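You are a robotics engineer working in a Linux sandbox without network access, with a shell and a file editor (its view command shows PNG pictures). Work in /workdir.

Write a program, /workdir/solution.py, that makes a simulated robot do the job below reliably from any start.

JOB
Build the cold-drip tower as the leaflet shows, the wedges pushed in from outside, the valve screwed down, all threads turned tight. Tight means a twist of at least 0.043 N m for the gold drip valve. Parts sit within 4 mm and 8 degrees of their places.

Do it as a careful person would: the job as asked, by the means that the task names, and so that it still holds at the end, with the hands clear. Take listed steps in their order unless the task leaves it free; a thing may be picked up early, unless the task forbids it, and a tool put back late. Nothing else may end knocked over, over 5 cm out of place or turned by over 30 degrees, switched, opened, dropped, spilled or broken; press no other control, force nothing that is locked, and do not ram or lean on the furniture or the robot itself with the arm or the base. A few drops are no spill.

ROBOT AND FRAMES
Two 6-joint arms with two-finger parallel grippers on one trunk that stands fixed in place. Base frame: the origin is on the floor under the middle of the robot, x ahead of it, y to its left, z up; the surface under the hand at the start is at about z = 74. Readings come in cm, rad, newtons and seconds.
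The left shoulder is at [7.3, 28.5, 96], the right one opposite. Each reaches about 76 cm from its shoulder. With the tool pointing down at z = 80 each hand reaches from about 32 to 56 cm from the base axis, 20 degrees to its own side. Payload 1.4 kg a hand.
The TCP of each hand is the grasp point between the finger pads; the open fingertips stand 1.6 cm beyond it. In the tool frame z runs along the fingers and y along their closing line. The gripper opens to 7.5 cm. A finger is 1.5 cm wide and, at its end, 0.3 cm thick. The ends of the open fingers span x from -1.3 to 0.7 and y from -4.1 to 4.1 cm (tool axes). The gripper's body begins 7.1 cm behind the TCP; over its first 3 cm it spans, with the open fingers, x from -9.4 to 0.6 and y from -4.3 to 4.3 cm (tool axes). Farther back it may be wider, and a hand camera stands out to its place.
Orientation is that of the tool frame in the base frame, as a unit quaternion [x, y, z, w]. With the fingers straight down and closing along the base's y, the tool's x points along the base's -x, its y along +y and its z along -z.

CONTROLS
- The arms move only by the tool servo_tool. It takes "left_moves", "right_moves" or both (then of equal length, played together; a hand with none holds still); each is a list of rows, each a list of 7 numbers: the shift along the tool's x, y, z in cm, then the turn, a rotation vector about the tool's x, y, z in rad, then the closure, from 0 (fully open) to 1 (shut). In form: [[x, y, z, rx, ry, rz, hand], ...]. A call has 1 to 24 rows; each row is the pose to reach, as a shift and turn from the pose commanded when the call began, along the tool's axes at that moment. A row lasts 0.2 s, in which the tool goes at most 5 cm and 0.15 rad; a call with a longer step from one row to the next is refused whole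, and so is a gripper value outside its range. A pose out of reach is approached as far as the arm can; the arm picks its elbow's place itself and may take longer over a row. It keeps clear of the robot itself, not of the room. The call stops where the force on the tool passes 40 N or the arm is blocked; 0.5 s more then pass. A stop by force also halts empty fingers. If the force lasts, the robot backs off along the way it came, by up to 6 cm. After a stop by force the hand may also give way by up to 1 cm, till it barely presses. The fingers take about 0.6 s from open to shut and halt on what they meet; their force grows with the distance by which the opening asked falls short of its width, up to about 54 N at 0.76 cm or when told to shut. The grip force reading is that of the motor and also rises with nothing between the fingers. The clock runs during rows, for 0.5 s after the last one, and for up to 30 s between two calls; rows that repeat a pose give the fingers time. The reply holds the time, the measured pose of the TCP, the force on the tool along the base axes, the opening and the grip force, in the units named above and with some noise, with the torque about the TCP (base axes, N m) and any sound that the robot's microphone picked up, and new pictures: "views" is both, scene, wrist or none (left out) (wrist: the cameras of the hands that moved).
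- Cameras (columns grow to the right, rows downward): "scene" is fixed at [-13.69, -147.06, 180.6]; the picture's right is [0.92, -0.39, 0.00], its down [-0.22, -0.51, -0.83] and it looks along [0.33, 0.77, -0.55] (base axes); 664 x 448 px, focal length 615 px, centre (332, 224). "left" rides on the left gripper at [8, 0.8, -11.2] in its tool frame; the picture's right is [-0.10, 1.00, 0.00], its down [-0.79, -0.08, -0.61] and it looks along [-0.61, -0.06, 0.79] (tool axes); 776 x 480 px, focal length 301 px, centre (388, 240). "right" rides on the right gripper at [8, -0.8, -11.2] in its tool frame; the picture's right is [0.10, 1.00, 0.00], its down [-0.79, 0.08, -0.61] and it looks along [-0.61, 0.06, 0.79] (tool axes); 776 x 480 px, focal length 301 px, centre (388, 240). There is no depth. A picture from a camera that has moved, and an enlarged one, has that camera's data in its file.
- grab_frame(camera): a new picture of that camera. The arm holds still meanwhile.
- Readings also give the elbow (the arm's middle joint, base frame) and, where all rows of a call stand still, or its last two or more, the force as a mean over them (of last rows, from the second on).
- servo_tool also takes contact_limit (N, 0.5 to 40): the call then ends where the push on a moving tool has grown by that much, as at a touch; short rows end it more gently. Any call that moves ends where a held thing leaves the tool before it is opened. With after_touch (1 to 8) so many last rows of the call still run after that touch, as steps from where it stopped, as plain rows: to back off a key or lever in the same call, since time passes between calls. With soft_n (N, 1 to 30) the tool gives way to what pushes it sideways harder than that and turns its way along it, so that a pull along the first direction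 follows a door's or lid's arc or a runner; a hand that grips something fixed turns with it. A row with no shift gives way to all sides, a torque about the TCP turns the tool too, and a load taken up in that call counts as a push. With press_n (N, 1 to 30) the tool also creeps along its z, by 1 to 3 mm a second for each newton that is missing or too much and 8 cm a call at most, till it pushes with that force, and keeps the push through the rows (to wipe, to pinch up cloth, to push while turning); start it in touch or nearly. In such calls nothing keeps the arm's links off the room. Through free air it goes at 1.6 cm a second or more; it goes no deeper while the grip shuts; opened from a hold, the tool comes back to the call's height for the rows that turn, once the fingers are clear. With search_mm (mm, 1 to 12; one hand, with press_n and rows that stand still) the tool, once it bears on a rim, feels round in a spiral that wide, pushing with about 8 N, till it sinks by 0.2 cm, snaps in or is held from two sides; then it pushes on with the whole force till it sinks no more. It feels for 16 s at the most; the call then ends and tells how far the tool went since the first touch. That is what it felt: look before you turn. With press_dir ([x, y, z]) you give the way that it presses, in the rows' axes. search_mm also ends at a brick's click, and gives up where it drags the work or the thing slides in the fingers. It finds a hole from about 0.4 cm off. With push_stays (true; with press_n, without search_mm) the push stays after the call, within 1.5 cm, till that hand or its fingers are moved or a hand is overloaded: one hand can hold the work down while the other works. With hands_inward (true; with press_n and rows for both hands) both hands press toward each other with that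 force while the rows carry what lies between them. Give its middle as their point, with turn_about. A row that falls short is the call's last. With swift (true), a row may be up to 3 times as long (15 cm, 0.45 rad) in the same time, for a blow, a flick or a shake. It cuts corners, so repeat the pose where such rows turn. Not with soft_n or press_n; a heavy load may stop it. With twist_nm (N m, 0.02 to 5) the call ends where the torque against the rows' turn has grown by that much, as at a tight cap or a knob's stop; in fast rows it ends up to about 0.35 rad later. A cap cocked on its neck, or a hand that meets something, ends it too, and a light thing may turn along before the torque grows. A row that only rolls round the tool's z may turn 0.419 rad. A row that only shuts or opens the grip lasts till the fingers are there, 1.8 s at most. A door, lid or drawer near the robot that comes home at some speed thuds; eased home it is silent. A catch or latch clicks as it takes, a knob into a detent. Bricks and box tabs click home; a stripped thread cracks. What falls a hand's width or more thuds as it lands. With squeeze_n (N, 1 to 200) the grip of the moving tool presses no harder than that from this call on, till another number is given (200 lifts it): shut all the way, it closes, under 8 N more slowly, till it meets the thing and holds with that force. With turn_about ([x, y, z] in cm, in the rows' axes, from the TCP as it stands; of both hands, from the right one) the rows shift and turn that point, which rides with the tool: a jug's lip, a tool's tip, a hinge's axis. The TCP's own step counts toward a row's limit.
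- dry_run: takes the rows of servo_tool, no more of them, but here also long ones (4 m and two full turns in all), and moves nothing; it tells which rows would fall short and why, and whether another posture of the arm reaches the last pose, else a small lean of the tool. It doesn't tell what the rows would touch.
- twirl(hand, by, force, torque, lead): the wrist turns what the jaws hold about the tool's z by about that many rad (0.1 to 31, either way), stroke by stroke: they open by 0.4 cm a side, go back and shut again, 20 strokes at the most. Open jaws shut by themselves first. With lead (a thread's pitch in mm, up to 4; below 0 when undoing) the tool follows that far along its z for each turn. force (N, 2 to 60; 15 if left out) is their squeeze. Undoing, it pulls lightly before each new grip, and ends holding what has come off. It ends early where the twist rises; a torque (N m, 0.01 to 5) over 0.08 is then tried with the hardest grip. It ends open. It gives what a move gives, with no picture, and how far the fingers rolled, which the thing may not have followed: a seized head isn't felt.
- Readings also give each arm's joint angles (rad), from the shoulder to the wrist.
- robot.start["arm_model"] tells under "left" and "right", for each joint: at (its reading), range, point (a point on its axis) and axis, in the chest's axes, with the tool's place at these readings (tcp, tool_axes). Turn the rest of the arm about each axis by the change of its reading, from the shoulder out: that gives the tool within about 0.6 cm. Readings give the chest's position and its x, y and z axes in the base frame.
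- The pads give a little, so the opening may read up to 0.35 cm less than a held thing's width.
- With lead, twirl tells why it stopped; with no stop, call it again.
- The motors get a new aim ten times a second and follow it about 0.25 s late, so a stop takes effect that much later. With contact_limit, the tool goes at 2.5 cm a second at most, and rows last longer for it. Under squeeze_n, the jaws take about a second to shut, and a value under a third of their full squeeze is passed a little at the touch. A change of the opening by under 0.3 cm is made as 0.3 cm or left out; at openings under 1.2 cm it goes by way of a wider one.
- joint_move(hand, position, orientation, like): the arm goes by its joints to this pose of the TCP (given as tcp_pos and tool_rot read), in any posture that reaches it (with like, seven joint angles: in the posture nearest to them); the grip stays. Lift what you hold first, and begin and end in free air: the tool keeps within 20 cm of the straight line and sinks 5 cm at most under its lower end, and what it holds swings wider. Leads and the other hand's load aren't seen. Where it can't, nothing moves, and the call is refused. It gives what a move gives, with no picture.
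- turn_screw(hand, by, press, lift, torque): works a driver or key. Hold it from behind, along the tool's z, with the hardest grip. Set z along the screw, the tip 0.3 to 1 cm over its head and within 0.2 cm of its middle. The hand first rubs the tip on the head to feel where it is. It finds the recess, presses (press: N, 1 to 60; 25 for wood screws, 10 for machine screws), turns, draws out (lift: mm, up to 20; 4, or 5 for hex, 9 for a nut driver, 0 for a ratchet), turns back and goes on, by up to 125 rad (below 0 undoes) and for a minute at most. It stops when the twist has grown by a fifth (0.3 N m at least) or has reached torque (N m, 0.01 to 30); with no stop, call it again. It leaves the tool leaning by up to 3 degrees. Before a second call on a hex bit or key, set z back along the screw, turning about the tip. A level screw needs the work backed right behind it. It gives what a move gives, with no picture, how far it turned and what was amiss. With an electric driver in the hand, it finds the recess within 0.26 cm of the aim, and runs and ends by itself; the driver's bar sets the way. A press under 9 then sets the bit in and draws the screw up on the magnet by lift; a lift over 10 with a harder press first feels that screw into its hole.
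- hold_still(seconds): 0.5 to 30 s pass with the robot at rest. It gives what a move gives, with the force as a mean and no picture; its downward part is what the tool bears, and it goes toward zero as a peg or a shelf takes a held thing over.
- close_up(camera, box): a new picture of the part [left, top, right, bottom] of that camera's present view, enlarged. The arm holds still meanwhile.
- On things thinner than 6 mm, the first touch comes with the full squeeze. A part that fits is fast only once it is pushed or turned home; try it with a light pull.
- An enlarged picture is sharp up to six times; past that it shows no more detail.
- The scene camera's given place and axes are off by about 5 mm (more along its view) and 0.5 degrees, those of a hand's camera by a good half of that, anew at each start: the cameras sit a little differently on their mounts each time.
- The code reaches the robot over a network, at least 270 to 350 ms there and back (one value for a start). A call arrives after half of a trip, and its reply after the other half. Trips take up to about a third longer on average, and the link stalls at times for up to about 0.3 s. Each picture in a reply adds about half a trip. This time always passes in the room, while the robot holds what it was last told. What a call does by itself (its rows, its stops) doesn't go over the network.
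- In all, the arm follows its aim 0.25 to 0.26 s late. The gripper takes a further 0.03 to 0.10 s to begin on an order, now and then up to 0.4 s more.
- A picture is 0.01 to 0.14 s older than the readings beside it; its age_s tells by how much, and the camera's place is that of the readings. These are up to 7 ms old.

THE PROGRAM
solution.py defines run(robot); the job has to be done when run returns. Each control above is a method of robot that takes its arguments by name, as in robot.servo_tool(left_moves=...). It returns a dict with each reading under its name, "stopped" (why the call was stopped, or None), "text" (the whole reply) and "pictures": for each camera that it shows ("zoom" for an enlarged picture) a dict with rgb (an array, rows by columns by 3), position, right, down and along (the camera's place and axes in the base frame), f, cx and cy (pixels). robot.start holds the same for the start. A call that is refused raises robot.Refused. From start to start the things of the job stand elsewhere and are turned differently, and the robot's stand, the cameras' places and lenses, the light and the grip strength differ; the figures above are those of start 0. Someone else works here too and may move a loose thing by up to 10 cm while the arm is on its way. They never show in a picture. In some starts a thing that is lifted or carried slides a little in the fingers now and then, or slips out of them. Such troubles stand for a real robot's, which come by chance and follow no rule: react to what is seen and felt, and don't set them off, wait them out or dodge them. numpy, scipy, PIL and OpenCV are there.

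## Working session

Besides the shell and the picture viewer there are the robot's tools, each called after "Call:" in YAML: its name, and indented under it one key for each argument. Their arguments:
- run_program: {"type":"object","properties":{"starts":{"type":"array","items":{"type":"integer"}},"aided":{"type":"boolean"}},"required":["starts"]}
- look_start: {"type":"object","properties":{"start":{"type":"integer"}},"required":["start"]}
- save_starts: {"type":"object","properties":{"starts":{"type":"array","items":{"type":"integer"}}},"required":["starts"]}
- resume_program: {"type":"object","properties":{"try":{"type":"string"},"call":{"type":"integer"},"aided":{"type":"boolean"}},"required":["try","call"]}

Start 0 reads:
time: 0.0
left_tcp_pos: [27.01, 0.2, 99.14]
left_tool_rot: [0.009, 1.0, -0.007, -0.002]
left_force: [-0.1, -0.1, -0.3]
left_torque: [0.0, 0.03, -0.01]
left_width: 7.49
left_finger_force: 0.0
left_joint angles: [0.86, 0.475, 0.0, 1.19, 1.468, 1.559, 0.843]
left_elbow: [15.2, 19.3, 119.5]
right_tcp_pos: [28.6, -31.66, 101.47]
right_tool_rot: [-0.01, 1.0, 0.006, 0.001]
right_force: [0.1, 0.7, 0.7]
right_torque: [-0.01, -0.03, 0.01]
right_width: 7.49
right_finger_force: 0.1
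right_joint angles: [-0.065, 0.002, 0.0, 1.686, 1.454, 1.559, -0.087]
right_elbow: [8.01, -30.08, 122.41]
chest position: [0.0, 0.01, 96.0]
chest axes: [[1.0, -0.0004, 0.0], [0.0004, 1.0, 0.0], [0.0, 0.0, 1.0]]
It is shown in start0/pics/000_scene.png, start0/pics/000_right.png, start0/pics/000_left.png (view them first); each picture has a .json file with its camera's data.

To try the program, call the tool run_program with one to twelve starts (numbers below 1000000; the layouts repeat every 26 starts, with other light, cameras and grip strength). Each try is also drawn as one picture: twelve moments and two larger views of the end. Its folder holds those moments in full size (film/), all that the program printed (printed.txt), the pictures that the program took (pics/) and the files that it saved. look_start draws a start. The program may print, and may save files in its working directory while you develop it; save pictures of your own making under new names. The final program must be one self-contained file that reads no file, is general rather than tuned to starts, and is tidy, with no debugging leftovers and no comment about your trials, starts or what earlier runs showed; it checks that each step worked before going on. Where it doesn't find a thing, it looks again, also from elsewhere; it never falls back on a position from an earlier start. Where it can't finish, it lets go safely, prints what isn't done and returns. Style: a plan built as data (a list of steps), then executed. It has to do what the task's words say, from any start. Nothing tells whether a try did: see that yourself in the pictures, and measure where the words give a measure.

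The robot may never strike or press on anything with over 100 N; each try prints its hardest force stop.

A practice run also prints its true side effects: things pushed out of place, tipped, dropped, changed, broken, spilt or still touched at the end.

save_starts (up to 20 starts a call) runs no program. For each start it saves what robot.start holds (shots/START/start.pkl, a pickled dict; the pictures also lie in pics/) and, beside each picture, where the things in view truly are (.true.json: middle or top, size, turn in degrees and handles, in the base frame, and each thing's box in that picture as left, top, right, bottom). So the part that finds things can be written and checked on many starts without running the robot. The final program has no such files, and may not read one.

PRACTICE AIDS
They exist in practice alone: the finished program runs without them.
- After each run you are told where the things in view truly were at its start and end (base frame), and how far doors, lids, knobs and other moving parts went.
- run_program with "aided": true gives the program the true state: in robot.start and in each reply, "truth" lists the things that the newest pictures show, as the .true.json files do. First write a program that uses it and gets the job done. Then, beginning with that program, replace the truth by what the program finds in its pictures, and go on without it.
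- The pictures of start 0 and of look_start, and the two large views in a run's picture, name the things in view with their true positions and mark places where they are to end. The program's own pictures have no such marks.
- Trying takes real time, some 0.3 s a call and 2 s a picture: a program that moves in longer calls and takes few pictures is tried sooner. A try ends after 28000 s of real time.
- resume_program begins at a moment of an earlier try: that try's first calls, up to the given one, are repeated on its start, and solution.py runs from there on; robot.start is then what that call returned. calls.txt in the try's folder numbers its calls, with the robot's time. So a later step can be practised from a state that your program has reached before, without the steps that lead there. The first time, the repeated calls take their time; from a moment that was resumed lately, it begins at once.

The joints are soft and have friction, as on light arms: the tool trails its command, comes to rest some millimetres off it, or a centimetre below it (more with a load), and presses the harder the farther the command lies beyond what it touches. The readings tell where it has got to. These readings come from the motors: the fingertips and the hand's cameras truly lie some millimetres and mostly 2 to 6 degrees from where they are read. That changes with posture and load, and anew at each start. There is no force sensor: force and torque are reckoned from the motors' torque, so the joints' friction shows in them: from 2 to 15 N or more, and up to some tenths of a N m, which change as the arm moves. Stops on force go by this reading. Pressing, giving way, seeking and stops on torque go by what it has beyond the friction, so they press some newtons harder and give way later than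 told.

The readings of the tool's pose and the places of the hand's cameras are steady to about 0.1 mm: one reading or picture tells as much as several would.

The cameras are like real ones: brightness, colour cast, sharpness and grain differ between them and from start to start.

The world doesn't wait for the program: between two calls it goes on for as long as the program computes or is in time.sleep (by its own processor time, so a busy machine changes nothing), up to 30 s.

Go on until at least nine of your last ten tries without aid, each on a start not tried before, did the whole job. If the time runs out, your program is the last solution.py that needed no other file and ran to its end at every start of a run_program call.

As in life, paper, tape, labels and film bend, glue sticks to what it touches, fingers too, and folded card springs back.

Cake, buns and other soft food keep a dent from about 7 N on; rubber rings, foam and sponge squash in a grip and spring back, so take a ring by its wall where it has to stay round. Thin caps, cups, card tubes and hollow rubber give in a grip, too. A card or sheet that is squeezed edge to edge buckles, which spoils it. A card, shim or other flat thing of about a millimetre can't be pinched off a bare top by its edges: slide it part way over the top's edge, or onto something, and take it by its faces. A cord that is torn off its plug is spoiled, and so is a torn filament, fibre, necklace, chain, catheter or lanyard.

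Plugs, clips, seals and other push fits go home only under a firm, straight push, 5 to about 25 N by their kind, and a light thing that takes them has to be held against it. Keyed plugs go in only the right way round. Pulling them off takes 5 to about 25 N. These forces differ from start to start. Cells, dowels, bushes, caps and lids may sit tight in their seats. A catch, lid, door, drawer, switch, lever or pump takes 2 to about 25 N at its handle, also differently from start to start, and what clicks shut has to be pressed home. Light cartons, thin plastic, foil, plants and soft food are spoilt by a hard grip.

```bash
cd /workdir; ls -laR . | head -50; cat start0/pics/*.json; nproc; free -g; python3 -V
```

```text
.:
total 16
drwxr-xr-x  4 agent agent 4096 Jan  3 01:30 .
drwxr-xr-x 22 root  root  4096 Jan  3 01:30 ..
drwxr-xr-x  2 agent agent 4096 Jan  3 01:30 pics
drwxr-xr-x  3 agent agent 4096 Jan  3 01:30 start0

./pics:
total 8
drwxr-xr-x 2 agent agent 4096 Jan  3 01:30 .
drwxr-xr-x 4 agent agent 4096 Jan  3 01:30 ..

./start0:
total 12
drwxr-xr-x 3 agent agent 4096 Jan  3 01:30 .
drwxr-xr-x 4 agent agent 4096 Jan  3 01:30 ..
drwxr-xr-x 2 agent agent 4096 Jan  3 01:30 pics

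./start0/pics:
total 1528
drwxr-xr-x 2 agent agent   4096 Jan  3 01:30 .
drwxr-xr-x 3 agent agent   4096 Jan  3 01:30 ..
-rw-r--r-- 1 agent agent    196 Jan  1  1970 000_left.json
-rw-r--r-- 1 agent agent 493478 Jan  1  1970 000_left.png
-rw-r--r-- 1 agent agent    196 Jan  1  1970 000_right.json
-rw-r--r-- 1 agent agent 576192 Jan  1  1970 000_right.png
-rw-r--r-- 1 agent agent    197 Jan  1  1970 000_scene.json
-rw-r--r-- 1 agent agent 467779 Jan  1  1970 000_scene.png
{"position": [19.04, 1.29, 110.28], "right": [0.1159, 0.9931, -0.0166], "down": [0.7875, -0.0817, 0.611], "along": [0.6054, -0.0839, -0.7915], "f": 300.6, "cx": 388.0, "cy": 240.0, "age_s": 0.103}{"position": [20.67, -32.78, 112.58], "right": [-0.1189, 0.9929, 0.0102], "down": [0.7841, 0.0875, 0.6145], "along": [0.6092, 0.0811, -0.7889], "f": 300.6, "cx": 388.0, "cy": 240.0, "age_s": 0.07}{"position": [-13.69, -147.06, 180.6], "right": [0.9193, -0.3936, 0.0], "down": [-0.2175, -0.5081, -0.8334], "along": [0.328, 0.7661, -0.5527], "f": 615.4, "cx": 332.0, "cy": 224.0, "age_s": 0.088}2
               total        used        free      shared  buff/cache   available
Mem:               3           0           3           0           0           3
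Swap:              0           0           0
Python 3.13.15
```

View /workdir/start0/pics/000_scene.png

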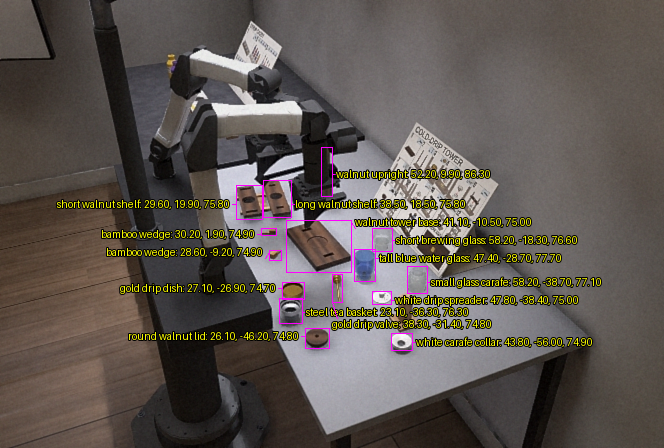

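View /workdir/start0/pics/000_right.png

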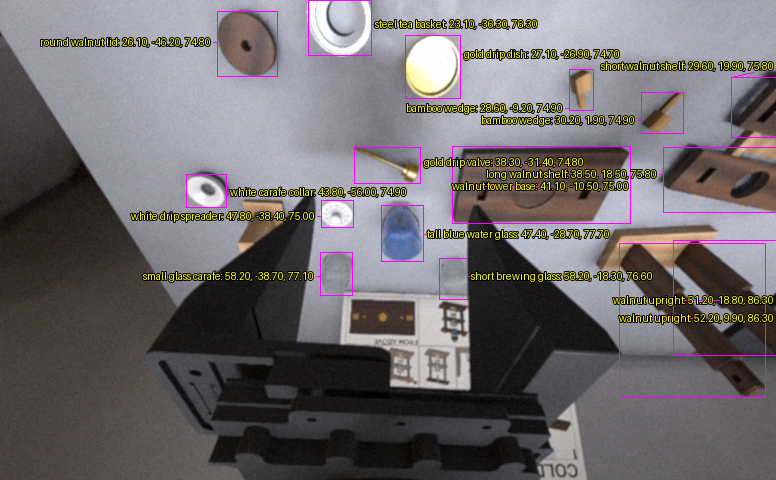

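View /workdir/start0/pics/000_left.png

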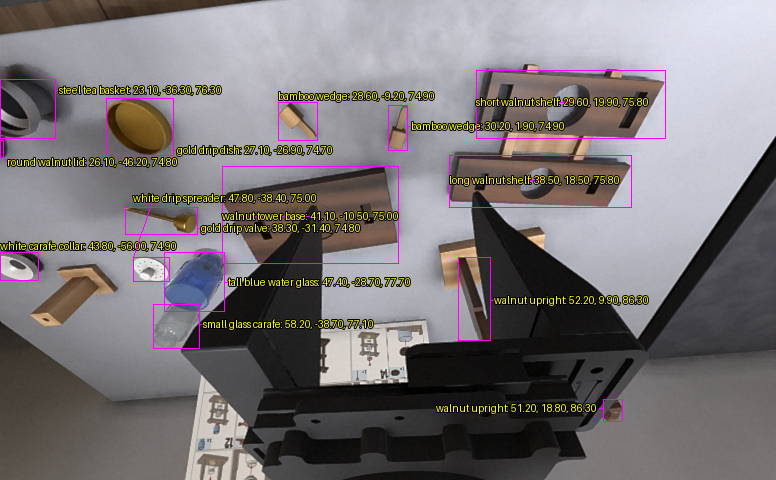

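Call:
save_starts:
  starts: [0,1,2,3,4,5,6,7,8,9,10,11,12,13,14,15,16,17,18,19]

```text
shots/0: start.pkl, pics/000_scene.true.json, pics/000_right.true.json, pics/000_left.true.json
shots/1: start.pkl, pics/000_scene.true.json, pics/000_right.true.json, pics/000_left.true.json
shots/2: start.pkl, pics/000_scene.true.json, pics/000_right.true.json, pics/000_left.true.json
shots/3: start.pkl, pics/000_scene.true.json, pics/000_right.true.json, pics/000_left.true.json
shots/4: start.pkl, pics/000_scene.true.json, pics/000_right.true.json, pics/000_left.true.json
shots/5: start.pkl, pics/000_scene.true.json, pics/000_right.true.json, pics/000_left.true.json
shots/6: start.pkl, pics/000_scene.true.json, pics/000_right.true.json, pics/000_left.true.json
shots/7: start.pkl, pics/000_scene.true.json, pics/000_right.true.json, pics/000_left.true.json
shots/8: start.pkl, pics/000_scene.true.json, pics/000_right.true.json, pics/000_left.true.json
shots/9: start.pkl, pics/000_scene.true.json, pics/000_right.true.json, pics/000_left.true.json
shots/10: start.pkl, pics/000_scene.true.json, pics/000_right.true.json, pics/000_left.true.json
shots/11: start.pkl, pics/000_scene.true.json, pics/000_right.true.json, pics/000_left.true.json
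shots/12: start.pkl, pics/000_scene.true.json, pics/000_right.true.json, pics/000_left.true.json
shots/13: start.pkl, pics/000_scene.true.json, pics/000_right.true.json, pics/000_left.true.json
shots/14: start.pkl, pics/000_scene.true.json, pics/000_right.true.json, pics/000_left.true.json
shots/15: start.pkl, pics/000_scene.true.json, pics/000_right.true.json, pics/000_left.true.json
shots/16: start.pkl, pics/000_scene.true.json, pics/000_right.true.json, pics/000_left.true.json
shots/17: start.pkl, pics/000_scene.true.json, pics/000_right.true.json, pics/000_left.true.json
shots/18: start.pkl, pics/000_scene.true.json, pics/000_right.true.json, pics/000_left.true.json
shots/19: start.pkl, pics/000_scene.true.json, pics/000_right.true.json, pics/000_left.true.json
```

```bash
cd /workdir; cat > solution.py <<'E'
import numpy as np
from PIL import Image
def run(robot):
    s=robot.start
    print({k:(v if k not in('pictures',) else None) for k,v in s.items()})
    for i,b in enumerate([[370,115,500,285],[395,120,495,200],[375,165,475,245],[380,200,480,280],[230,140,360,280],[260,220,440,360]]):
        r=robot.close_up(camera='scene',box=b)
        print(r['text'])
        print({k:(v if k!='rgb' else v.shape) for k,v in r['pictures']['zoom'].items()})
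E
```

```text
(no output)
```

Call:
run_program:
  starts: [0]
  aided: true

```text
start 0: the program ran to its end; ended at 3 s after 6 calls; force stops 0; side effects: none; picture: runs/002_start0/film.png
truly, at the start (base frame, cm): walnut tower base middle [41.1, -10.5, 75.0], turned -86.0 degrees; walnut upright middle [51.2, 18.8, 86.3], turned -83.0 degrees; bamboo wedge middle [30.2, 1.9, 74.9], turned -21.0 degrees; walnut upright middle [52.2, 9.9, 86.3], turned -83.0 degrees; bamboo wedge middle [28.6, -9.2, 74.9], turned -147.0 degrees; short walnut shelf middle [29.6, 19.9, 75.8], turned -99.0 degrees; long walnut shelf middle [38.5, 18.5, 75.8], turned -99.0 degrees; gold drip dish middle [27.1, -26.9, 74.7], turned -69.0 degrees; small glass carafe middle [58.2, -38.7, 77.1], turned 125.0 degrees; white carafe collar middle [43.8, -56.0, 74.9], turned -94.0 degrees; short brewing glass middle [58.2, -18.3, 76.6], turned 128.0 degrees; steel tea basket middle [23.1, -36.3, 76.3], turned -24.0 degrees; white drip spreader middle [47.8, -38.4, 75.0], turned -154.0 degrees; tall blue water glass middle [47.4, -28.7, 77.7], turned -14.0 degrees; round walnut lid middle [26.1, -46.2, 74.8], turned -21.0 degrees; gold drip valve middle [38.3, -31.4, 74.8], turned -129.0 degrees
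truly, at the end (base frame, cm): walnut tower base middle [41.1, -10.5, 75.0], turned -86.0 degrees; walnut upright middle [51.2, 18.8, 86.3], turned -83.0 degrees; bamboo wedge middle [30.2, 1.9, 74.9], turned -21.0 degrees; walnut upright middle [52.2, 9.9, 86.3], turned -83.0 degrees; bamboo wedge middle [28.6, -9.2, 74.9], turned -147.0 degrees; short walnut shelf middle [29.6, 19.9, 75.8], turned -99.0 degrees; long walnut shelf middle [38.5, 18.5, 75.8], turned -99.0 degrees; gold drip dish middle [27.1, -26.9, 74.7], turned -69.0 degrees; small glass carafe middle [58.2, -38.7, 77.1], turned 125.0 degrees; white carafe collar middle [43.8, -56.0, 74.9], turned -94.0 degrees; short brewing glass middle [58.2, -18.3, 76.6], turned 128.0 degrees; steel tea basket middle [23.1, -36.3, 76.3], turned -24.0 degrees; white drip spreader middle [47.8, -38.4, 75.0], turned -154.0 degrees; tall blue water glass middle [47.4, -28.7, 77.7], turned -14.0 degrees; round walnut lid middle [26.1, -46.2, 74.8], turned -21.0 degrees; gold drip valve middle [38.3, -31.4, 74.8], turned -129.0 degrees
 [[-2.58309, 3.01942], [-1.53589, 2.05949], [0.0, 0.0], [0.03491, 3.05433], [-1.53589, 1.53589], [0.03491, 3.10669], [-2.05949, 2.05949]], 'point': [[6.0, -30.0, -4.09], [8.0, -30.13, 0.0], [8.0, -30.13, 0.0], [8.02, -30.13, 26.4], [33.0, -31.75, 29.51], [36.94, -32.01, 22.11], [33.01, -31.71, 18.58]], 'axis': [[0.0, 0.0, 1.0], [0.0648, 0.9979, 0.0], [0.0, 0.0, 0.0], [0.0648, 0.9979, 0.0], [0.0648, 0.9979, 0.0], [-0.9979, 0.0648, -0.0004], [0.0012, 0.0125, -0.9999]], 'slides': [False, False, False, False, False, False, False], 'tcp': [28.62, -31.64, 5.47], 'tool_axes': [[-0.9998, -0.0217, -0.0015], [-0.0217, 0.9997, 0.0124], [0.0012, 0.0125, -0.9999]]}}}
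2.64 times; it has an f, cx and cy of its own
{'position': array([ -13.69, -147.06,  180.6 ]), 'right': array([ 0.9193, -0.3936,  0.    ]), 'down': array([-0.2175, -0.5081, -0.8334]), 'along': array([ 0.328 ,  0.7661, -0.5527]), 'f': 1621.9, 'cx': 60.6, 'cy': 287.2, 'age_s': 0.101, 'rgb': (448, 664, 3)}
5.60 times; it has an f, cx and cy of its own
{'position': array([ -13.69, -147.06,  180.6 ]), 'right': array([ 0.9193, -0.3936,  0.    ]), 'down': array([-0.2175, -0.5081, -0.8334]), 'along': array([ 0.328 ,  0.7661, -0.5527]), 'f': 3446.4, 'cx': -300.8, 'cy': 582.4, 'age_s': 0.073, 'rgb': (448, 664, 3)}
5.60 times; it has an f, cx and cy of its own
{'position': array([ -13.69, -147.06,  180.6 ]), 'right': array([ 0.9193, -0.3936,  0.    ]), 'down': array([-0.2175, -0.5081, -0.8334]), 'along': array([ 0.328 ,  0.7661, -0.5527]), 'f': 3446.4, 'cx': -188.8, 'cy': 330.4, 'age_s': 0.089, 'rgb': (448, 664, 3)}
5.60 times; it has an f, cx and cy of its own
{'position': array([ -13.69, -147.06,  180.6 ]), 'right': array([ 0.9193, -0.3936,  0.    ]), 'down': array([-0.2175, -0.5081, -0.8334]), 'along': array([ 0.328 ,  0.7661, -0.5527]), 'f': 3446.4, 'cx': -216.8, 'cy': 134.4, 'age_s': 0.095, 'rgb': (448, 664, 3)}
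3.20 times; it has an f, cx and cy of its own
{'position': array([ -13.69, -147.06,  180.6 ]), 'right': array([ 0.9193, -0.3936,  0.    ]), 'down': array([-0.2175, -0.5081, -0.8334]), 'along': array([ 0.328 ,  0.7661, -0.5527]), 'f': 1969.4, 'cx': 450.4, 'cy': 268.8, 'age_s': 0.078, 'rgb': (448, 664, 3)}
3.20 times; it has an f, cx and cy of its own
{'position': array([ -13.69, -147.06,  180.6 ]), 'right': array([ 0.9193, -0.3936,  0.    ]), 'down': array([-0.2175, -0.5081, -0.8334]), 'along': array([ 0.328 ,  0.7661, -0.5527]), 'f': 1969.4, 'cx': 274.4, 'cy': 12.8, 'age_s': 0.084, 'rgb': (448, 664, 3)}
```

```bash
cd /workdir; ls -R runs | head -60; cat runs/002_start0/printed.txt | head -c 6000; echo; cat shots/0/pics/000_scene.true.json; ls shots/0 shots/0/pics
```

```text
runs:
002_start0

runs/002_start0:
calls.txt
film
film.png
pics
printed.txt
solution.py

runs/002_start0/film:
00_0s.png
01_0s.png
02_0s.png
03_0s.png
04_0s.png
05_0s.png
06_3s.png
07_3s.png
08_3s.png
09_3s.png
10_3s.png
11_3s.png

runs/002_start0/pics:
000_left.json
000_left.png
000_right.json
000_right.png
000_scene.json
000_scene.png
001_zoom.json
001_zoom.png
002_zoom.json
002_zoom.png
003_zoom.json
003_zoom.png
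004_zoom.json
004_zoom.png
005_zoom.json
005_zoom.png
006_zoom.json
006_zoom.png
{'stopped': None, 'text': 'time: 0.0\nleft_tcp_pos: [27.01, 0.2, 99.14]\nleft_tool_rot: [0.009, 1.0, -0.007, -0.002]\nleft_force: [-0.1, -0.1, -0.3]\nleft_torque: [0.0, 0.03, -0.01]\nleft_width: 7.49\nleft_finger_force: 0.0\nleft_joint angles: [0.86, 0.475, 0.0, 1.19, 1.468, 1.559, 0.843]\nleft_elbow: [15.2, 19.3, 119.5]\nright_tcp_pos: [28.6, -31.66, 101.47]\nright_tool_rot: [-0.01, 1.0, 0.006, 0.001]\nright_force: [0.1, 0.7, 0.7]\nright_torque: [-0.01, -0.03, 0.01]\nright_width: 7.49\nright_finger_force: 0.1\nright_joint angles: [-0.065, 0.002, 0.0, 1.686, 1.454, 1.559, -0.087]\nright_elbow: [8.01, -30.08, 122.41]\nchest position: [0.0, 0.01, 96.0]\nchest axes: [[1.0, -0.0004, 0.0], [0.0004, 1.0, 0.0], [0.0, 0.0, 1.0]]', 'time': 0.0, 'left_tcp_pos': [27.01, 0.2, 99.14], 'left_tool_rot': [0.009, 1.0, -0.007, -0.002], 'left_force': [-0.1, -0.1, -0.3], 'left_torque': [0.0, 0.03, -0.01], 'left_width': 7.49, 'left_finger_force': 0.0, 'left_joint angles': [0.86, 0.475, 0.0, 1.19, 1.468, 1.559, 0.843], 'left_elbow': [15.2, 19.3, 119.5], 'right_tcp_pos': [28.6, -31.66, 101.47], 'right_tool_rot': [-0.01, 1.0, 0.006, 0.001], 'right_force': [0.1, 0.7, 0.7], 'right_torque': [-0.01, -0.03, 0.01], 'right_width': 7.49, 'right_finger_force': 0.1, 'right_joint angles': [-0.065, 0.002, 0.0, 1.686, 1.454, 1.559, -0.087], 'right_elbow': [8.01, -30.08, 122.41], 'chest position': [0.0, 0.01, 96.0], 'chest axes': [[1.0, -0.0004, 0.0], [0.0004, 1.0, 0.0], [0.0, 0.0, 1.0]], 'truth': [{'name': 'walnut tower base', 'centre': [41.1, -10.5, 75.0], 'size': [21.0, 11.0, 2.0], 'yaw': -86.0, 'tilt': 0, 'foot_top_z': [74.0, 76.0]}, {'name': 'walnut upright', 'centre': [51.2, 18.8, 86.3], 'size': [1.2, 5.0, 23.8], 'yaw': -83.0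, 'tilt': 0, 'foot_top_z': [74.4, 98.2]}, {'name': 'bamboo wedge', 'centre': [30.2, 1.9, 74.9], 'size': [4.4, 1.6, 1.8], 'yaw': -21.0, 'tilt': 0, 'foot_top_z': [74.0, 75.8]}, {'name': 'walnut upright', 'centre': [52.2, 9.9, 86.3], 'size': [1.2, 5.0, 23.8], 'yaw': -83.0, 'tilt': 0, 'foot_top_z': [74.4, 98.2]}, {'name': 'bamboo wedge', 'centre': [28.6, -9.2, 74.9], 'size': [4.4, 1.6, 1.8], 'yaw': -147.0, 'tilt': 0, 'foot_top_z': [74.0, 75.8]}, {'name': 'short walnut shelf', 'centre': [29.6, 19.9, 75.8], 'size': [18.0, 5.8, 1.2], 'yaw': -99.0, 'tilt': 0, 'foot_top_z': [75.2, 76.4]}, {'name': 'long walnut shelf', 'centre': [38.5, 18.5, 75.8], 'size': [21.0, 5.8, 1.2], 'yaw': -99.0, 'tilt': 0, 'foot_top_z': [75.2, 76.4]}, {'name': 'gold drip dish', 'centre': [27.1, -26.9, 74.7], 'size': [5.8, 5.8, 1.5], 'yaw': -69.0, 'tilt': 0, 'foot_top_z': [74.0, 75.5]}, {'name': 'small glass carafe', 'centre': [58.2, -38.7, 77.1], 'size': [5.0, 5.0, 6.2], 'yaw': 125.0, 'tilt': 0, 'foot_top_z': [74.0, 80.2]}, {'name': 'white carafe collar', 'centre': [43.8, -56.0, 74.9], 'size': [4.8, 4.8, 1.9], 'yaw': -94.0, 'tilt': 0, 'foot_top_z': [74.0, 75.9]}, {'name': 'short brewing glass', 'centre': [58.2, -18.3, 76.6], 'size': [5.6, 5.6, 5.3], 'yaw': 128.0, 'tilt': 0, 'foot_top_z': [74.0, 79.3]}, {'name': 'steel tea basket', 'centre': [23.1, -36.3, 76.3], 'size': [5.6, 5.6, 4.7], 'yaw': -24.0, 'tilt': 0, 'foot_top_z': [74.0, 78.7]}, {'name': 'white drip spreader', 'centre': [47.8, -38.4, 75.0], 'size': [4.9, 4.9, 2.0], 'yaw': -154.0, 'tilt': 0, 'foot_top_z': [74.0, 76.0]}, {'name': 'tall blue water glass', 'centre': [47.4, -28.7, 77.7], 'size': [5.6, 5.6, 7.5], 'yaw': -14.0, 'tilt': 0, 'foot_top_z': [74.0, 81.5]}, {'name': 'round walnut lid', 'centre': [26.1, -46.2, 74.8], 'size': [5.6, 5.6, 1.7], 'yaw':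 -21.0, 'tilt': 0, 'foot_top_z': [74.0, 75.7]}, {'name': 'gold drip valve', 'centre': [38.3, -31.4, 74.8], 'size': [2.6, 2.6, 8.9], 'yaw': -129.0, 'tilt': 82, 'foot_top_z': [72.9, 76.8]}], 'pictures': None, 'arm_model': {'left': {'at': [0.86097, 0.47473, 0.0, 1.19066, 1.468, 1.55858, 0.84264], 'range': [[-2.58309, 3.01942], [-1.53589, 2.05949], [0.0, 0.0], [0.03491, 3.05433], [-1.53589, 1.53589], [0.03491, 3.10669], [-2.05949, 2.05949]], 'point': [[6.0, 30.0, -4.09], [7.3, 28.48, 0.0], [7.3, 28.48, 0.0], [15.17, 19.33, 23.48], [31.43, 0.4, 27.14], [34.05, -2.64, 19.77], [31.46, 0.3, 16.21]], 'axis': [[0.0, 0.0, -1.0], [0.7585, 0.6517, 0.0], [0.0, 0.0, 0.0], [0.7585, 0.6517, 0.0], [0.7585, 0.6517, 0.0], [0.6517, -0.7585, 0.0082], [0.004, 0.0142, 0.9999]], 'slides': [False, False, False, False, False, False, False], 'tcp': [27.01, 0.2, 3.13], 'tool_axes': [[-0.9998, 0.0184, 0.0037], [0.0183, 0.9997, -0.0143], [-0.004, -0.0142, -0.9999]]}, 'right': {'at': [-0.06475, 0.00087, 0.0, 1.68651, 1.45368, 1.55823, -0.08657], 'range': [[-2.58309, 3.01942], [-1.53589, 2.05949], [0.0, 0.0], [0.03491, 3.05433], [-1.53589, 1.53589], [0.03491, 3.10669], [-2.05949, 2.05949]], 'point': [[6.0, -30.0, -4.09], [8.0, -30.13, 0.0], [8.0, -30.13, 0.0], [8.02, -30.13, 26.4], [33.0, -31.75, 29.51], [36.94, -32.01, 22.11], [33.01, -31.71, 18.58]], 'axis': [[0.0, 0.0, 1.0], [0.0648, 0.9979, 0.0], [0.0, 0.0, 0.0], [0.0648, 0.9979, 0.0], [0.0648, 0.9979, 0.0], [-0.9979, 0.0648, -0.0004], [0.0012, 0.0125, -0.9999]], 'slides': [False, False, False, False, False, False, False], 'tcp': [28.62, -31.64, 5.47], 'tool_axes': [[-0.9998, -0.0217, -0.0015], [-0.0217, 0.9997, 0.0124], [0.0012, 0.0125, -0.9999]]}}}
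2.64 times; it has an f, cx and cy of its own
{'position': array([ -13.69, -147.06,  180.6 ]), 'right': array([ 0.9193, -0.3936,  0.    ]), 'down': array([-0.2175, -0.5081, -0.8334]), 'along': array([ 0.328 ,  0.7661, -0.5527]), 'f': 1621.9, 'cx': 60.6, 'cy': 287.2, 'age_s': 0.101, 'rgb': (448, 664, 3)}
5.60 times; it has an f, cx and cy of its own
{'position': array([ -13.69, -147.06,  180.6 ]), 'right': array([ 0.9193, -0.3936,  0.    ]), 'down': array([-0.2175, -0.5081, -0.8334]), 'along': array([ 0.328 ,  0.7661, -0.5527]), 'f': 3446.4, 'cx': -300.8, 'cy': 582.4, 'age_s': 0.073, 'rgb': (448, 664, 3)}
5.60 times; it has an f, cx and cy of its own
{'position': array([ -13.69, -147.06,  180.6 ]), 'right': array([ 0.9193, -0.3936,  0.    ]), 'down': array([-0.
{"time_s": 0.0, "things": [{"name": "walnut tower base", "centre": [41.1, -10.5, 75.0], "size": [21.0, 11.0, 2.0], "yaw": -86.0, "tilt": 0, "foot_top_z": [74.0, 76.0], "box": [286, 220, 351, 272]}, {"name": "walnut upright", "centre": [51.2, 18.8, 86.3], "size": [1.2, 5.0, 23.8], "yaw": -83.0, "tilt": 0, "foot_top_z": [74.4, 98.2]}, {"name": "bamboo wedge", "centre": [30.2, 1.9, 74.9], "size": [4.4, 1.6, 1.8], "yaw": -21.0, "tilt": 0, "foot_top_z": [74.0, 75.8], "box": [261, 228, 276, 235]}, {"name": "walnut upright", "centre": [52.2, 9.9, 86.3], "size": [1.2, 5.0, 23.8], "yaw": -83.0, "tilt": 0, "foot_top_z": [74.4, 98.2], "box": [321, 147, 332, 196]}, {"name": "bamboo wedge", "centre": [28.6, -9.2, 74.9], "size": [4.4, 1.6, 1.8], "yaw": -147.0, "tilt": 0, "foot_top_z": [74.0, 75.8], "box": [269, 250, 281, 260]}, {"name": "short walnut shelf", "centre": [29.6, 19.9, 75.8], "size": [18.0, 5.8, 1.2], "yaw": -99.0, "tilt": 0, "foot_top_z": [75.2, 76.4], "box": [236, 185, 262, 219]}, {"name": "long walnut shelf", "centre":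 [38.5, 18.5, 75.8], "size": [21.0, 5.8, 1.2], "yaw": -99.0, "tilt": 0, "foot_top_z": [75.2, 76.4], "box": [263, 180, 291, 217]}, {"name": "gold drip dish", "centre": [27.1, -26.9, 74.7], "size": [5.8, 5.8, 1.5], "yaw": -69.0, "tilt": 0, "foot_top_z": [74.0, 75.5], "box": [282, 282, 304, 299]}, {"name": "small glass carafe", "centre": [58.2, -38.7, 77.1], "size": [5.0, 5.0, 6.2], "yaw": 125.0, "tilt": 0, "foot_top_z": [74.0, 80.2], "box": [407, 266, 427, 293]}, {"name": "white carafe collar", "centre": [43.8, -56.0, 74.9], "size": [4.8, 4.8, 1.9], "yaw": -94.0, "tilt": 0, "foot_top_z": [74.0, 75.9], "box": [391, 333, 412, 350]}, {"name": "short brewing glass", "centre": [58.2, -18.3, 76.6], "size": [5.6, 5.6, 5.3], "yaw": 128.0, "tilt": 0, "foot_top_z": [74.0, 79.3], "box": [372, 228, 392, 251]}, {"name": "steel tea basket", "centre": [23.1, -36.3, 76.3], "size": [5.6, 5.6, 4.7], "yaw": -24.0, "tilt": 0, "foot_top_z": [74.0, 78.7], "box": [279, 298, 302, 323]}, {"name": "white drip spreader", "centre": [47.8, -38.4, 75.0], "size": [4.9, 4.9, 2.0], "yaw": -154.0, "tilt": 0, "foot_top_z": [74.0, 76.0], "box": [372, 291, 391, 304]}, {"name": "tall blue water glass", "centre": [47.4, -28.7, 77.7], "size": [5.6, 5.6, 7.5], "yaw": -14.0, "tilt": 0, "foot_top_z": [74.0, 81.5], "box": [354, 249, 375, 281]}, {"name": "round walnut lid", "centre": [26.1, -46.2, 74.8], "size": [5.6, 5.6, 1.7], "yaw": -21.0, "tilt": 0, "foot_top_z": [74.0, 75.7], "box": [305, 328, 329, 348]}, {"name": "gold drip valve", "centre": [38.3, -31.4, 74.8], "size": [2.6, 2.6, 8.9], "yaw": -129.0, "tilt": 82, "foot_top_z": [72.9, 76.8], "box": [332, 274, 342, 302]}]}shots/0:
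pics
start.pkl

shots/0/pics:
000_left.json
000_left.png
000_left.true.json
000_right.json
000_right.png
000_right.true.json
000_scene.json
000_scene.png
000_scene.true.json
```

View /workdir/runs/002_start0/pics/002_zoom.png

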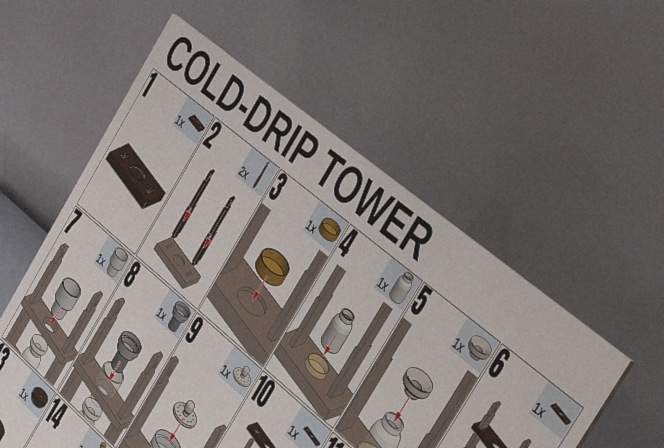

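View /workdir/runs/002_start0/pics/004_zoom.png

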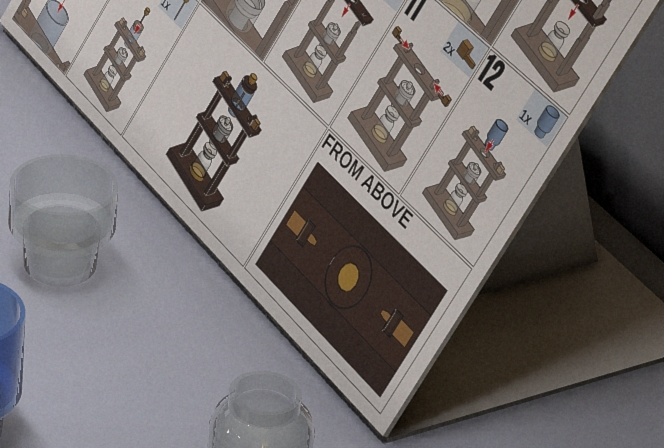

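View /workdir/runs/002_start0/film.png

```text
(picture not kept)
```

Call:
save_starts:
  starts: [26,27,28,29,30,31,32,33,34,35]

```text
shots/26: start.pkl, pics/000_scene.true.json, pics/000_right.true.json, pics/000_left.true.json
shots/27: start.pkl, pics/000_scene.true.json, pics/000_right.true.json, pics/000_left.true.json
shots/28: start.pkl, pics/000_scene.true.json, pics/000_right.true.json, pics/000_left.true.json
shots/29: start.pkl, pics/000_scene.true.json, pics/000_right.true.json, pics/000_left.true.json
shots/30: start.pkl, pics/000_scene.true.json, pics/000_right.true.json, pics/000_left.true.json
shots/31: start.pkl, pics/000_scene.true.json, pics/000_right.true.json, pics/000_left.true.json
shots/32: start.pkl, pics/000_scene.true.json, pics/000_right.true.json, pics/000_left.true.json
shots/33: start.pkl, pics/000_scene.true.json, pics/000_right.true.json, pics/000_left.true.json
shots/34: start.pkl, pics/000_scene.true.json, pics/000_right.true.json, pics/000_left.true.json
shots/35: start.pkl, pics/000_scene.true.json, pics/000_right.true.json, pics/000_left.true.json
```

```bash
cd /workdir; mkdir -p tmp; cat > tmp/lay.py <<'E'
import json,pickle,glob,numpy as np
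from PIL import Image
ims=[]
import collections
D=collections.defaultdict(list)
for s in list(range(20))+[26,27]:
    st=pickle.load(open(f'shots/{s}/start.pkl','rb'))
    T=json.load(open(f'shots/{s}/pics/000_scene.true.json'))['things']
    print(s,st['left_tcp_pos'],st['right_tcp_pos'],st['chest position'],st['pictures']['scene']['position'],st['pictures']['scene']['f'],st['pictures']['left']['f'],st['pictures']['right']['f'],len(T))
    for t in T: D[t['name']].append((s,t['centre'],t['yaw'],t['size'],t['tilt']))
for k,v in D.items():
    print(k, set(tuple(x[3]) for x in v), set(x[4] for x in v), set(x[1][2] for x in v))
    print('   ',' '.join(f'{x[0]}:({x[1][0]:.0f},{x[1][1]:.0f},{x[2]:.0f})' for x in v))
W=Image.new('RGB',(664*3,448*4))
for i in range(12): W.paste(Image.open(f'shots/{i}/pics/000_scene.png'),(664*(i%3),448*(i//3)))
W.save('tmp/lay.png')
E
python3 tmp/lay.py; pip list 2>/dev/null
```

```text
0 [27.01, 0.2, 99.14] [28.6, -31.66, 101.47] [0.0, 0.01, 96.0] [ -13.69 -147.06  180.6 ] 615.4 300.6 300.6 16
1 [30.55, 30.28, 98.39] [30.35, -38.41, 98.85] [0.01, -0.0, 96.0] [ -2.71 -27.35 221.31] 556.0 300.6 300.6 16
2 [26.72, 5.9, 99.02] [32.18, -22.66, 98.87] [-0.01, 0.0, 96.01] [ 12.31 -39.52 219.09] 542.7 300.6 300.6 16
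3 [27.1, -1.51, 99.18] [31.88, -29.89, 98.76] [-0.0, 0.02, 96.01] [ -3.96 -99.74 185.19] 543.2 300.6 300.6 16
4 [25.78, 8.92, 98.85] [28.62, -16.7, 98.84] [0.0, 0.01, 95.99] [ -4.83  23.65 218.14] 615.4 300.6 300.6 16
5 [27.28, 1.38, 99.15] [18.26, -52.25, 98.63] [0.0, -0.01, 95.97] [ -4.8   -2.72 222.79] 615.4 300.6 300.6 16
6 [30.58, 13.34, 98.87] [29.52, -15.25, 102.18] [-0.0, 0.01, 95.99] [ 13.95 -30.8  218.6 ] 615.4 300.6 300.6 16
7 [27.26, 0.91, 99.1] [34.36, -29.87, 98.78] [-0.0, -0.01, 96.0] [ 24.5   11.76 189.76] 455.7 300.6 300.6 16
8 [31.13, 12.02, 98.84] [29.56, -14.26, 98.91] [-0.01, 0.02, 95.99] [ 14.73  -6.14 220.38] 615.4 300.6 300.6 16
9 [29.59, 15.26, 98.9] [31.09, -11.91, 98.84] [0.0, -0.0, 96.0] [  1.52  27.29 213.87] 615.4 300.6 300.6 16
10 [27.03, 0.13, 99.1] [30.55, -25.0, 98.8] [-0.0, -0.0, 96.0] [ -5.42 -90.74 141.85] 534.4 300.6 300.6 16
11 [26.92, 4.51, 99.04] [21.26, -51.39, 98.58] [0.01, 0.01, 96.01] [ 21.44 -14.2  187.67] 576.8 300.6 300.6 16
12 [28.93, 27.28, 98.77] [26.89, -1.74, 98.97] [0.02, 0.01, 95.98] [  9.18  31.12 181.62] 528.1 300.6 300.6 16
13 [27.11, -0.4, 99.24] [29.88, -25.79, 98.78] [0.0, -0.0, 96.01] [ -9.2   -6.55 216.76] 615.4 300.6 300.6 16
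14 [26.0, 8.96, 98.83] [24.74, -47.75, 98.66] [0.01, 0.02, 95.99] [ 22.19  -2.26 185.02] 447.7 300.6 300.6 16
15 [25.94, 7.58, 99.08] [28.37, -17.34, 98.79] [-0.01, 0.0, 96.0] [ 10.63  15.54 222.37] 615.4 300.6 300.6 16
16 [26.96, 1.78, 99.13] [26.55, -29.23, 98.78] [-0.01, 0.01, 96.0] [  2.25 -20.28 217.76] 615.4 300.6 300.6 16
17 [27.26, 2.14, 99.01] [31.56, -23.67, 101.12] [0.0, -0.01, 96.01] [  4.02  78.46 122.42] 600.1 300.6 300.6 16
18 [27.24, -1.04, 99.17] [32.67, -34.12, 101.39] [0.02, -0.02, 96.01] [ 12.46  -8.22 191.17] 479.4 300.6 300.6 16
19 [26.66, 6.39, 99.04] [32.27, -22.81, 98.8] [-0.03, -0.0, 95.99] [ 12.51  82.85 114.62] 595.5 300.6 300.6 16
26 [27.16, 3.17, 99.1] [30.55, -34.84, 98.77] [0.01, -0.0, 96.0] [ 12.61   4.41 179.81] 604.4 300.6 300.6 16
27 [30.51, 30.3, 98.36] [26.62, -33.2, 98.79] [0.0, 0.01, 95.99] [ -9.93 -19.95 219.62] 615.4 300.6 300.6 16
walnut tower base {(21.0, 11.0, 2.0)} {0} {75.0}
    0:(41,-10,-86) 1:(32,-16,-179) 2:(45,-5,23) 3:(42,-14,87) 4:(54,-1,90) 5:(48,-22,-90) 6:(65,12,-88) 7:(47,-15,-93) 8:(60,6,-119) 9:(32,5,-167) 10:(44,-9,152) 11:(61,-2,-88) 12:(48,15,-87) 13:(34,-12,-9) 14:(55,6,77) 15:(45,4,-175) 16:(43,-8,32) 17:(39,-11,-172) 18:(44,-19,-173) 19:(43,-2,157) 26:(41,-10,-86) 27:(32,-16,-179)
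walnut upright {(1.2, 5.0, 23.8)} {0} {86.3}
    0:(51,19,-83) 0:(52,10,-83) 1:(59,23,-83) 1:(60,14,-83) 2:(58,18,-91) 2:(58,10,-91) 3:(55,17,-90) 3:(55,8,-90) 4:(57,31,-60) 4:(61,23,-60) 5:(64,14,-114) 5:(60,6,-114) 6:(58,41,-93) 6:(58,32,-93) 7:(62,27,-62) 7:(66,19,-62) 8:(72,41,-90) 8:(72,32,-90) 9:(46,38,-81) 9:(47,29,-81) 10:(52,22,-83) 10:(53,13,-83) 11:(58,31,-82) 11:(59,22,-82) 12:(70,54,-107) 12:(68,45,-107) 13:(59,23,-129) 13:(54,16,-129) 14:(57,34,-103) 14:(55,25,-103) 15:(61,45,-69) 15:(64,36,-69) 16:(56,17,-92) 16:(56,8,-92) 17:(63,32,-96) 17:(62,23,-96) 18:(61,26,-114) 18:(58,18,-114) 19:(61,33,-123) 19:(56,25,-123) 26:(51,19,-83) 26:(52,10,-83) 27:(59,23,-83) 27:(60,14,-83)
bamboo wedge {(4.4, 1.6, 1.8)} {0} {74.9}
    0:(30,2,-21) 0:(29,-9,-147) 1:(30,-27,36) 1:(38,-43,-123) 2:(52,-33,133) 2:(50,-18,27) 3:(27,-11,-16) 3:(54,-18,14) 4:(36,18,166) 4:(39,-12,-45) 5:(58,-21,-76) 5:(38,-8,-75) 6:(44,-13,-64) 6:(56,17,-88) 7:(33,-15,115) 7:(58,-16,-165) 8:(42,6,-161) 8:(41,-29,81) 9:(28,-5,7) 10:(26,-9,177) 10:(52,-26,39) 11:(31,-7,131) 11:(54,-34,-75) 12:(52,36,-134) 12:(38,15,-33) 13:(26,-1,16) 13:(49,-11,151) 14:(29,8,102) 14:(36,9,-82) 15:(45,-18,179) 15:(30,9,14) 16:(27,-6,108) 16:(59,-24,124) 17:(36,11,154) 17:(44,8,-69) 18:(36,-5,-13) 18:(43,-8,-112) 19:(42,-19,-171) 19:(22,-12,-25) 26:(30,2,-21) 26:(29,-9,-147) 27:(30,-27,36) 27:(38,-43,-123)
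short walnut shelf {(18.0, 5.8, 1.2)} {0, 4, 7, 8, 9, 10, 12} {74.6, 75.7, 75.6, 75.8, 75.2, 75.5, 75.3}
    0:(30,20,-99) 1:(28,24,-97) 2:(28,-4,88) 3:(25,7,-120) 4:(32,36,87) 5:(34,8,-93) 6:(36,43,80) 7:(33,4,99) 8:(35,30,101) 9:(24,28,-98) 10:(24,10,-110) 11:(34,19,-115) 12:(26,41,100) 13:(30,18,-104) 14:(29,30,-94) 15:(30,39,-95) 16:(31,16,-103) 17:(25,7,-107) 18:(25,18,-108) 19:(22,6,-83) 26:(30,20,-99) 27:(28,24,-97)
long walnut shelf {(21.0, 5.8, 1.2)} {0, 4, 6, 8, 13} {74.6, 75.5, 75.3, 75.8, 75.7, 75.4}
    0:(38,18,-99) 1:(29,1,161) 2:(36,28,-111) 3:(37,16,-82) 4:(45,33,-101) 5:(43,28,22) 6:(38,12,64) 7:(33,31,101) 8:(47,34,80) 9:(33,27,-98) 10:(38,21,-114) 11:(48,20,-90) 12:(37,45,-93) 13:(41,12,-105) 14:(41,30,-85) 15:(38,31,-95) 16:(44,21,-77) 17:(45,31,131) 18:(44,24,-108) 19:(42,30,72) 26:(38,18,-99) 27:(29,1,161)
gold drip dish {(5.8, 5.8, 1.5)} {0} {74.7}
    0:(27,-27,-69) 1:(38,-33,-64) 2:(30,-26,-76) 3:(30,-39,-103) 4:(42,6,-103) 5:(39,-40,146) 6:(36,-3,171) 7:(56,2,173) 8:(36,-5,-180) 9:(22,-20,-19) 10:(37,-40,-45) 11:(43,-28,-107) 12:(31,6,77) 13:(51,-43,90) 14:(35,1,5) 15:(47,-40,-139) 16:(28,-52,-28) 17:(39,-41,-78) 18:(47,-34,-43) 19:(35,-58,0) 26:(27,-27,-69) 27:(38,-33,-64)
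small glass carafe {(5.0, 5.0, 6.2)} {0} {77.1}
    0:(58,-39,125) 1:(24,-47,171) 2:(51,-54,-5) 3:(24,-59,49) 4:(29,-28,96) 5:(34,-55,46) 6:(38,-22,-42) 7:(29,-44,-19) 8:(39,-45,-132) 9:(40,-31,-129) 10:(21,-46,-168) 11:(61,-53,-131) 12:(34,26,-137) 13:(29,-41,-71) 14:(52,-28,71) 15:(31,-34,14) 16:(26,-26,-159) 17:(29,-41,160) 18:(37,-34,-152) 19:(35,-47,-107) 26:(58,-39,125) 27:(24,-47,171)
white carafe collar {(4.8, 4.8, 1.9)} {0} {74.9}
    0:(44,-56,-94) 1:(28,-58,-112) 2:(30,-43,146) 3:(47,-63,111) 4:(59,-47,-91) 5:(42,-53,-163) 6:(48,-24,173) 7:(29,-32,30) 8:(50,-28,-25) 9:(31,-11,-155) 10:(52,-65,-100) 11:(39,-53,70) 12:(39,-18,145) 13:(36,-53,-97) 14:(74,-28,-34) 15:(26,-26,71) 16:(51,-52,46) 17:(65,-43,-134) 18:(26,-35,59) 19:(51,-54,-130) 26:(44,-56,-94) 27:(28,-58,-112)
short brewing glass {(5.6, 5.6, 5.3)} {0} {76.6}
    0:(58,-18,128) 1:(51,-22,-37) 2:(39,-24,-161) 3:(36,-49,93) 4:(37,-31,-122) 5:(26,-35,105) 6:(52,0,-86) 7:(51,-38,159) 8:(32,-29,22) 9:(51,-16,-56) 10:(45,-30,-89) 11:(56,-26,-138) 12:(27,16,-141) 13:(25,-26,28) 14:(63,-24,-174) 15:(35,-23,-124) 16:(38,-25,133) 17:(29,-25,59) 18:(55,-7,134) 19:(36,-25,108) 26:(58,-18,128) 27:(51,-22,-37)
steel tea basket {(5.6, 5.6, 4.7)} {0} {76.3}
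    0:(23,-36,-24) 1:(56,-33,91) 2:(38,-39,-90) 3:(24,-25,177) 4:(58,-16,-175) 5:(32,-20,-152) 6:(51,-33,-78) 7:(60,-32,47) 8:(60,-17,162) 9:(55,-29,26) 10:(59,-44,-2) 11:(49,-12,-150) 12:(51,-5,-110) 13:(40,-44,-90) 14:(61,-34,82) 15:(54,-13,-131) 16:(48,-25,14) 17:(53,-25,-50) 18:(24,-49,-62) 19:(61,-40,81) 26:(23,-36,-24) 27:(56,-33,91)
white drip spreader {(4.9, 4.9, 2.0)} {0} {75.0}
    0:(48,-38,-154) 1:(56,-43,107) 2:(49,-41,99) 3:(59,-44,-30) 4:(29,-13,11) 5:(61,-31,-115) 6:(52,-15,130) 7:(39,-58,-109) 8:(50,-39,116) 9:(42,-8,176) 10:(40,-50,-157) 11:(48,-44,13) 12:(60,2,173) 13:(59,-55,-127) 14:(30,-22,-107) 15:(68,-34,35) 16:(38,-38,30) 17:(40,-51,27) 18:(65,-46,8) 19:(38,-39,-160) 26:(48,-38,-154) 27:(57,-43,107)
tall blue water glass {(5.6, 5.6, 7.5)} {0} {77.7}
    0:(47,-29,-14) 1:(51,1,73) 2:(60,-24,91) 3:(60,-58,-112) 4:(49,-21,24) 5:(48,-72,76) 6:(68,-29,103) 7:(29,-23,50) 8:(50,-49,-66) 9:(35,-50,-6) 10:(28,-27,106) 11:(67,-43,46) 12:(28,-26,174) 13:(48,-34,11) 14:(45,-20,3) 15:(47,20,-154) 16:(64,-36,-59) 17:(44,-25,-155) 18:(57,-35,-1) 19:(51,-22,53) 26:(47,-29,-14) 27:(51,1,73)
round walnut lid {(5.6, 5.6, 1.7)} {0} {74.8}
    0:(26,-46,-21) 1:(48,-32,99) 2:(60,-50,98) 3:(48,-37,-54) 4:(30,1,-25) 5:(53,-40,21) 6:(69,-20,-60) 7:(39,-38,-51) 8:(68,-12,-97) 9:(33,-23,-84) 10:(32,-59,170) 11:(80,-28,-97) 12:(30,-15,135) 13:(33,-65,73) 14:(42,-8,-13) 15:(34,-13,-178) 16:(60,-3,12) 17:(58,-52,-137) 18:(44,-61,68) 19:(51,-34,166) 26:(26,-46,-21) 27:(48,-32,99)
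gold drip valve {(2.6, 2.6, 8.9)} {82, 90} {74.8, 75.3}
    0:(38,-31,-129) 1:(40,-55,-11) 2:(63,-43,-171) 3:(55,-30,-136) 4:(42,-49,116) 5:(66,-55,-16) 6:(50,-44,-145) 7:(28,-52,-163) 8:(46,-9,147) 9:(22,-43,178) 10:(54,-34,-105) 11:(30,-41,-148) 12:(37,-1,58) 13:(53,-18,123) 14:(26,-40,-179) 15:(41,-39,-108) 16:(50,-38,60) 17:(38,-33,-141) 18:(57,-56,21) 19:(28,-33,-126) 26:(38,-31,-129) 27:(40,-55,-11)
beech shelf rest {(10.2, 16.0, 1.2)} {0} {74.6}
    9:(29,27,-98)
```

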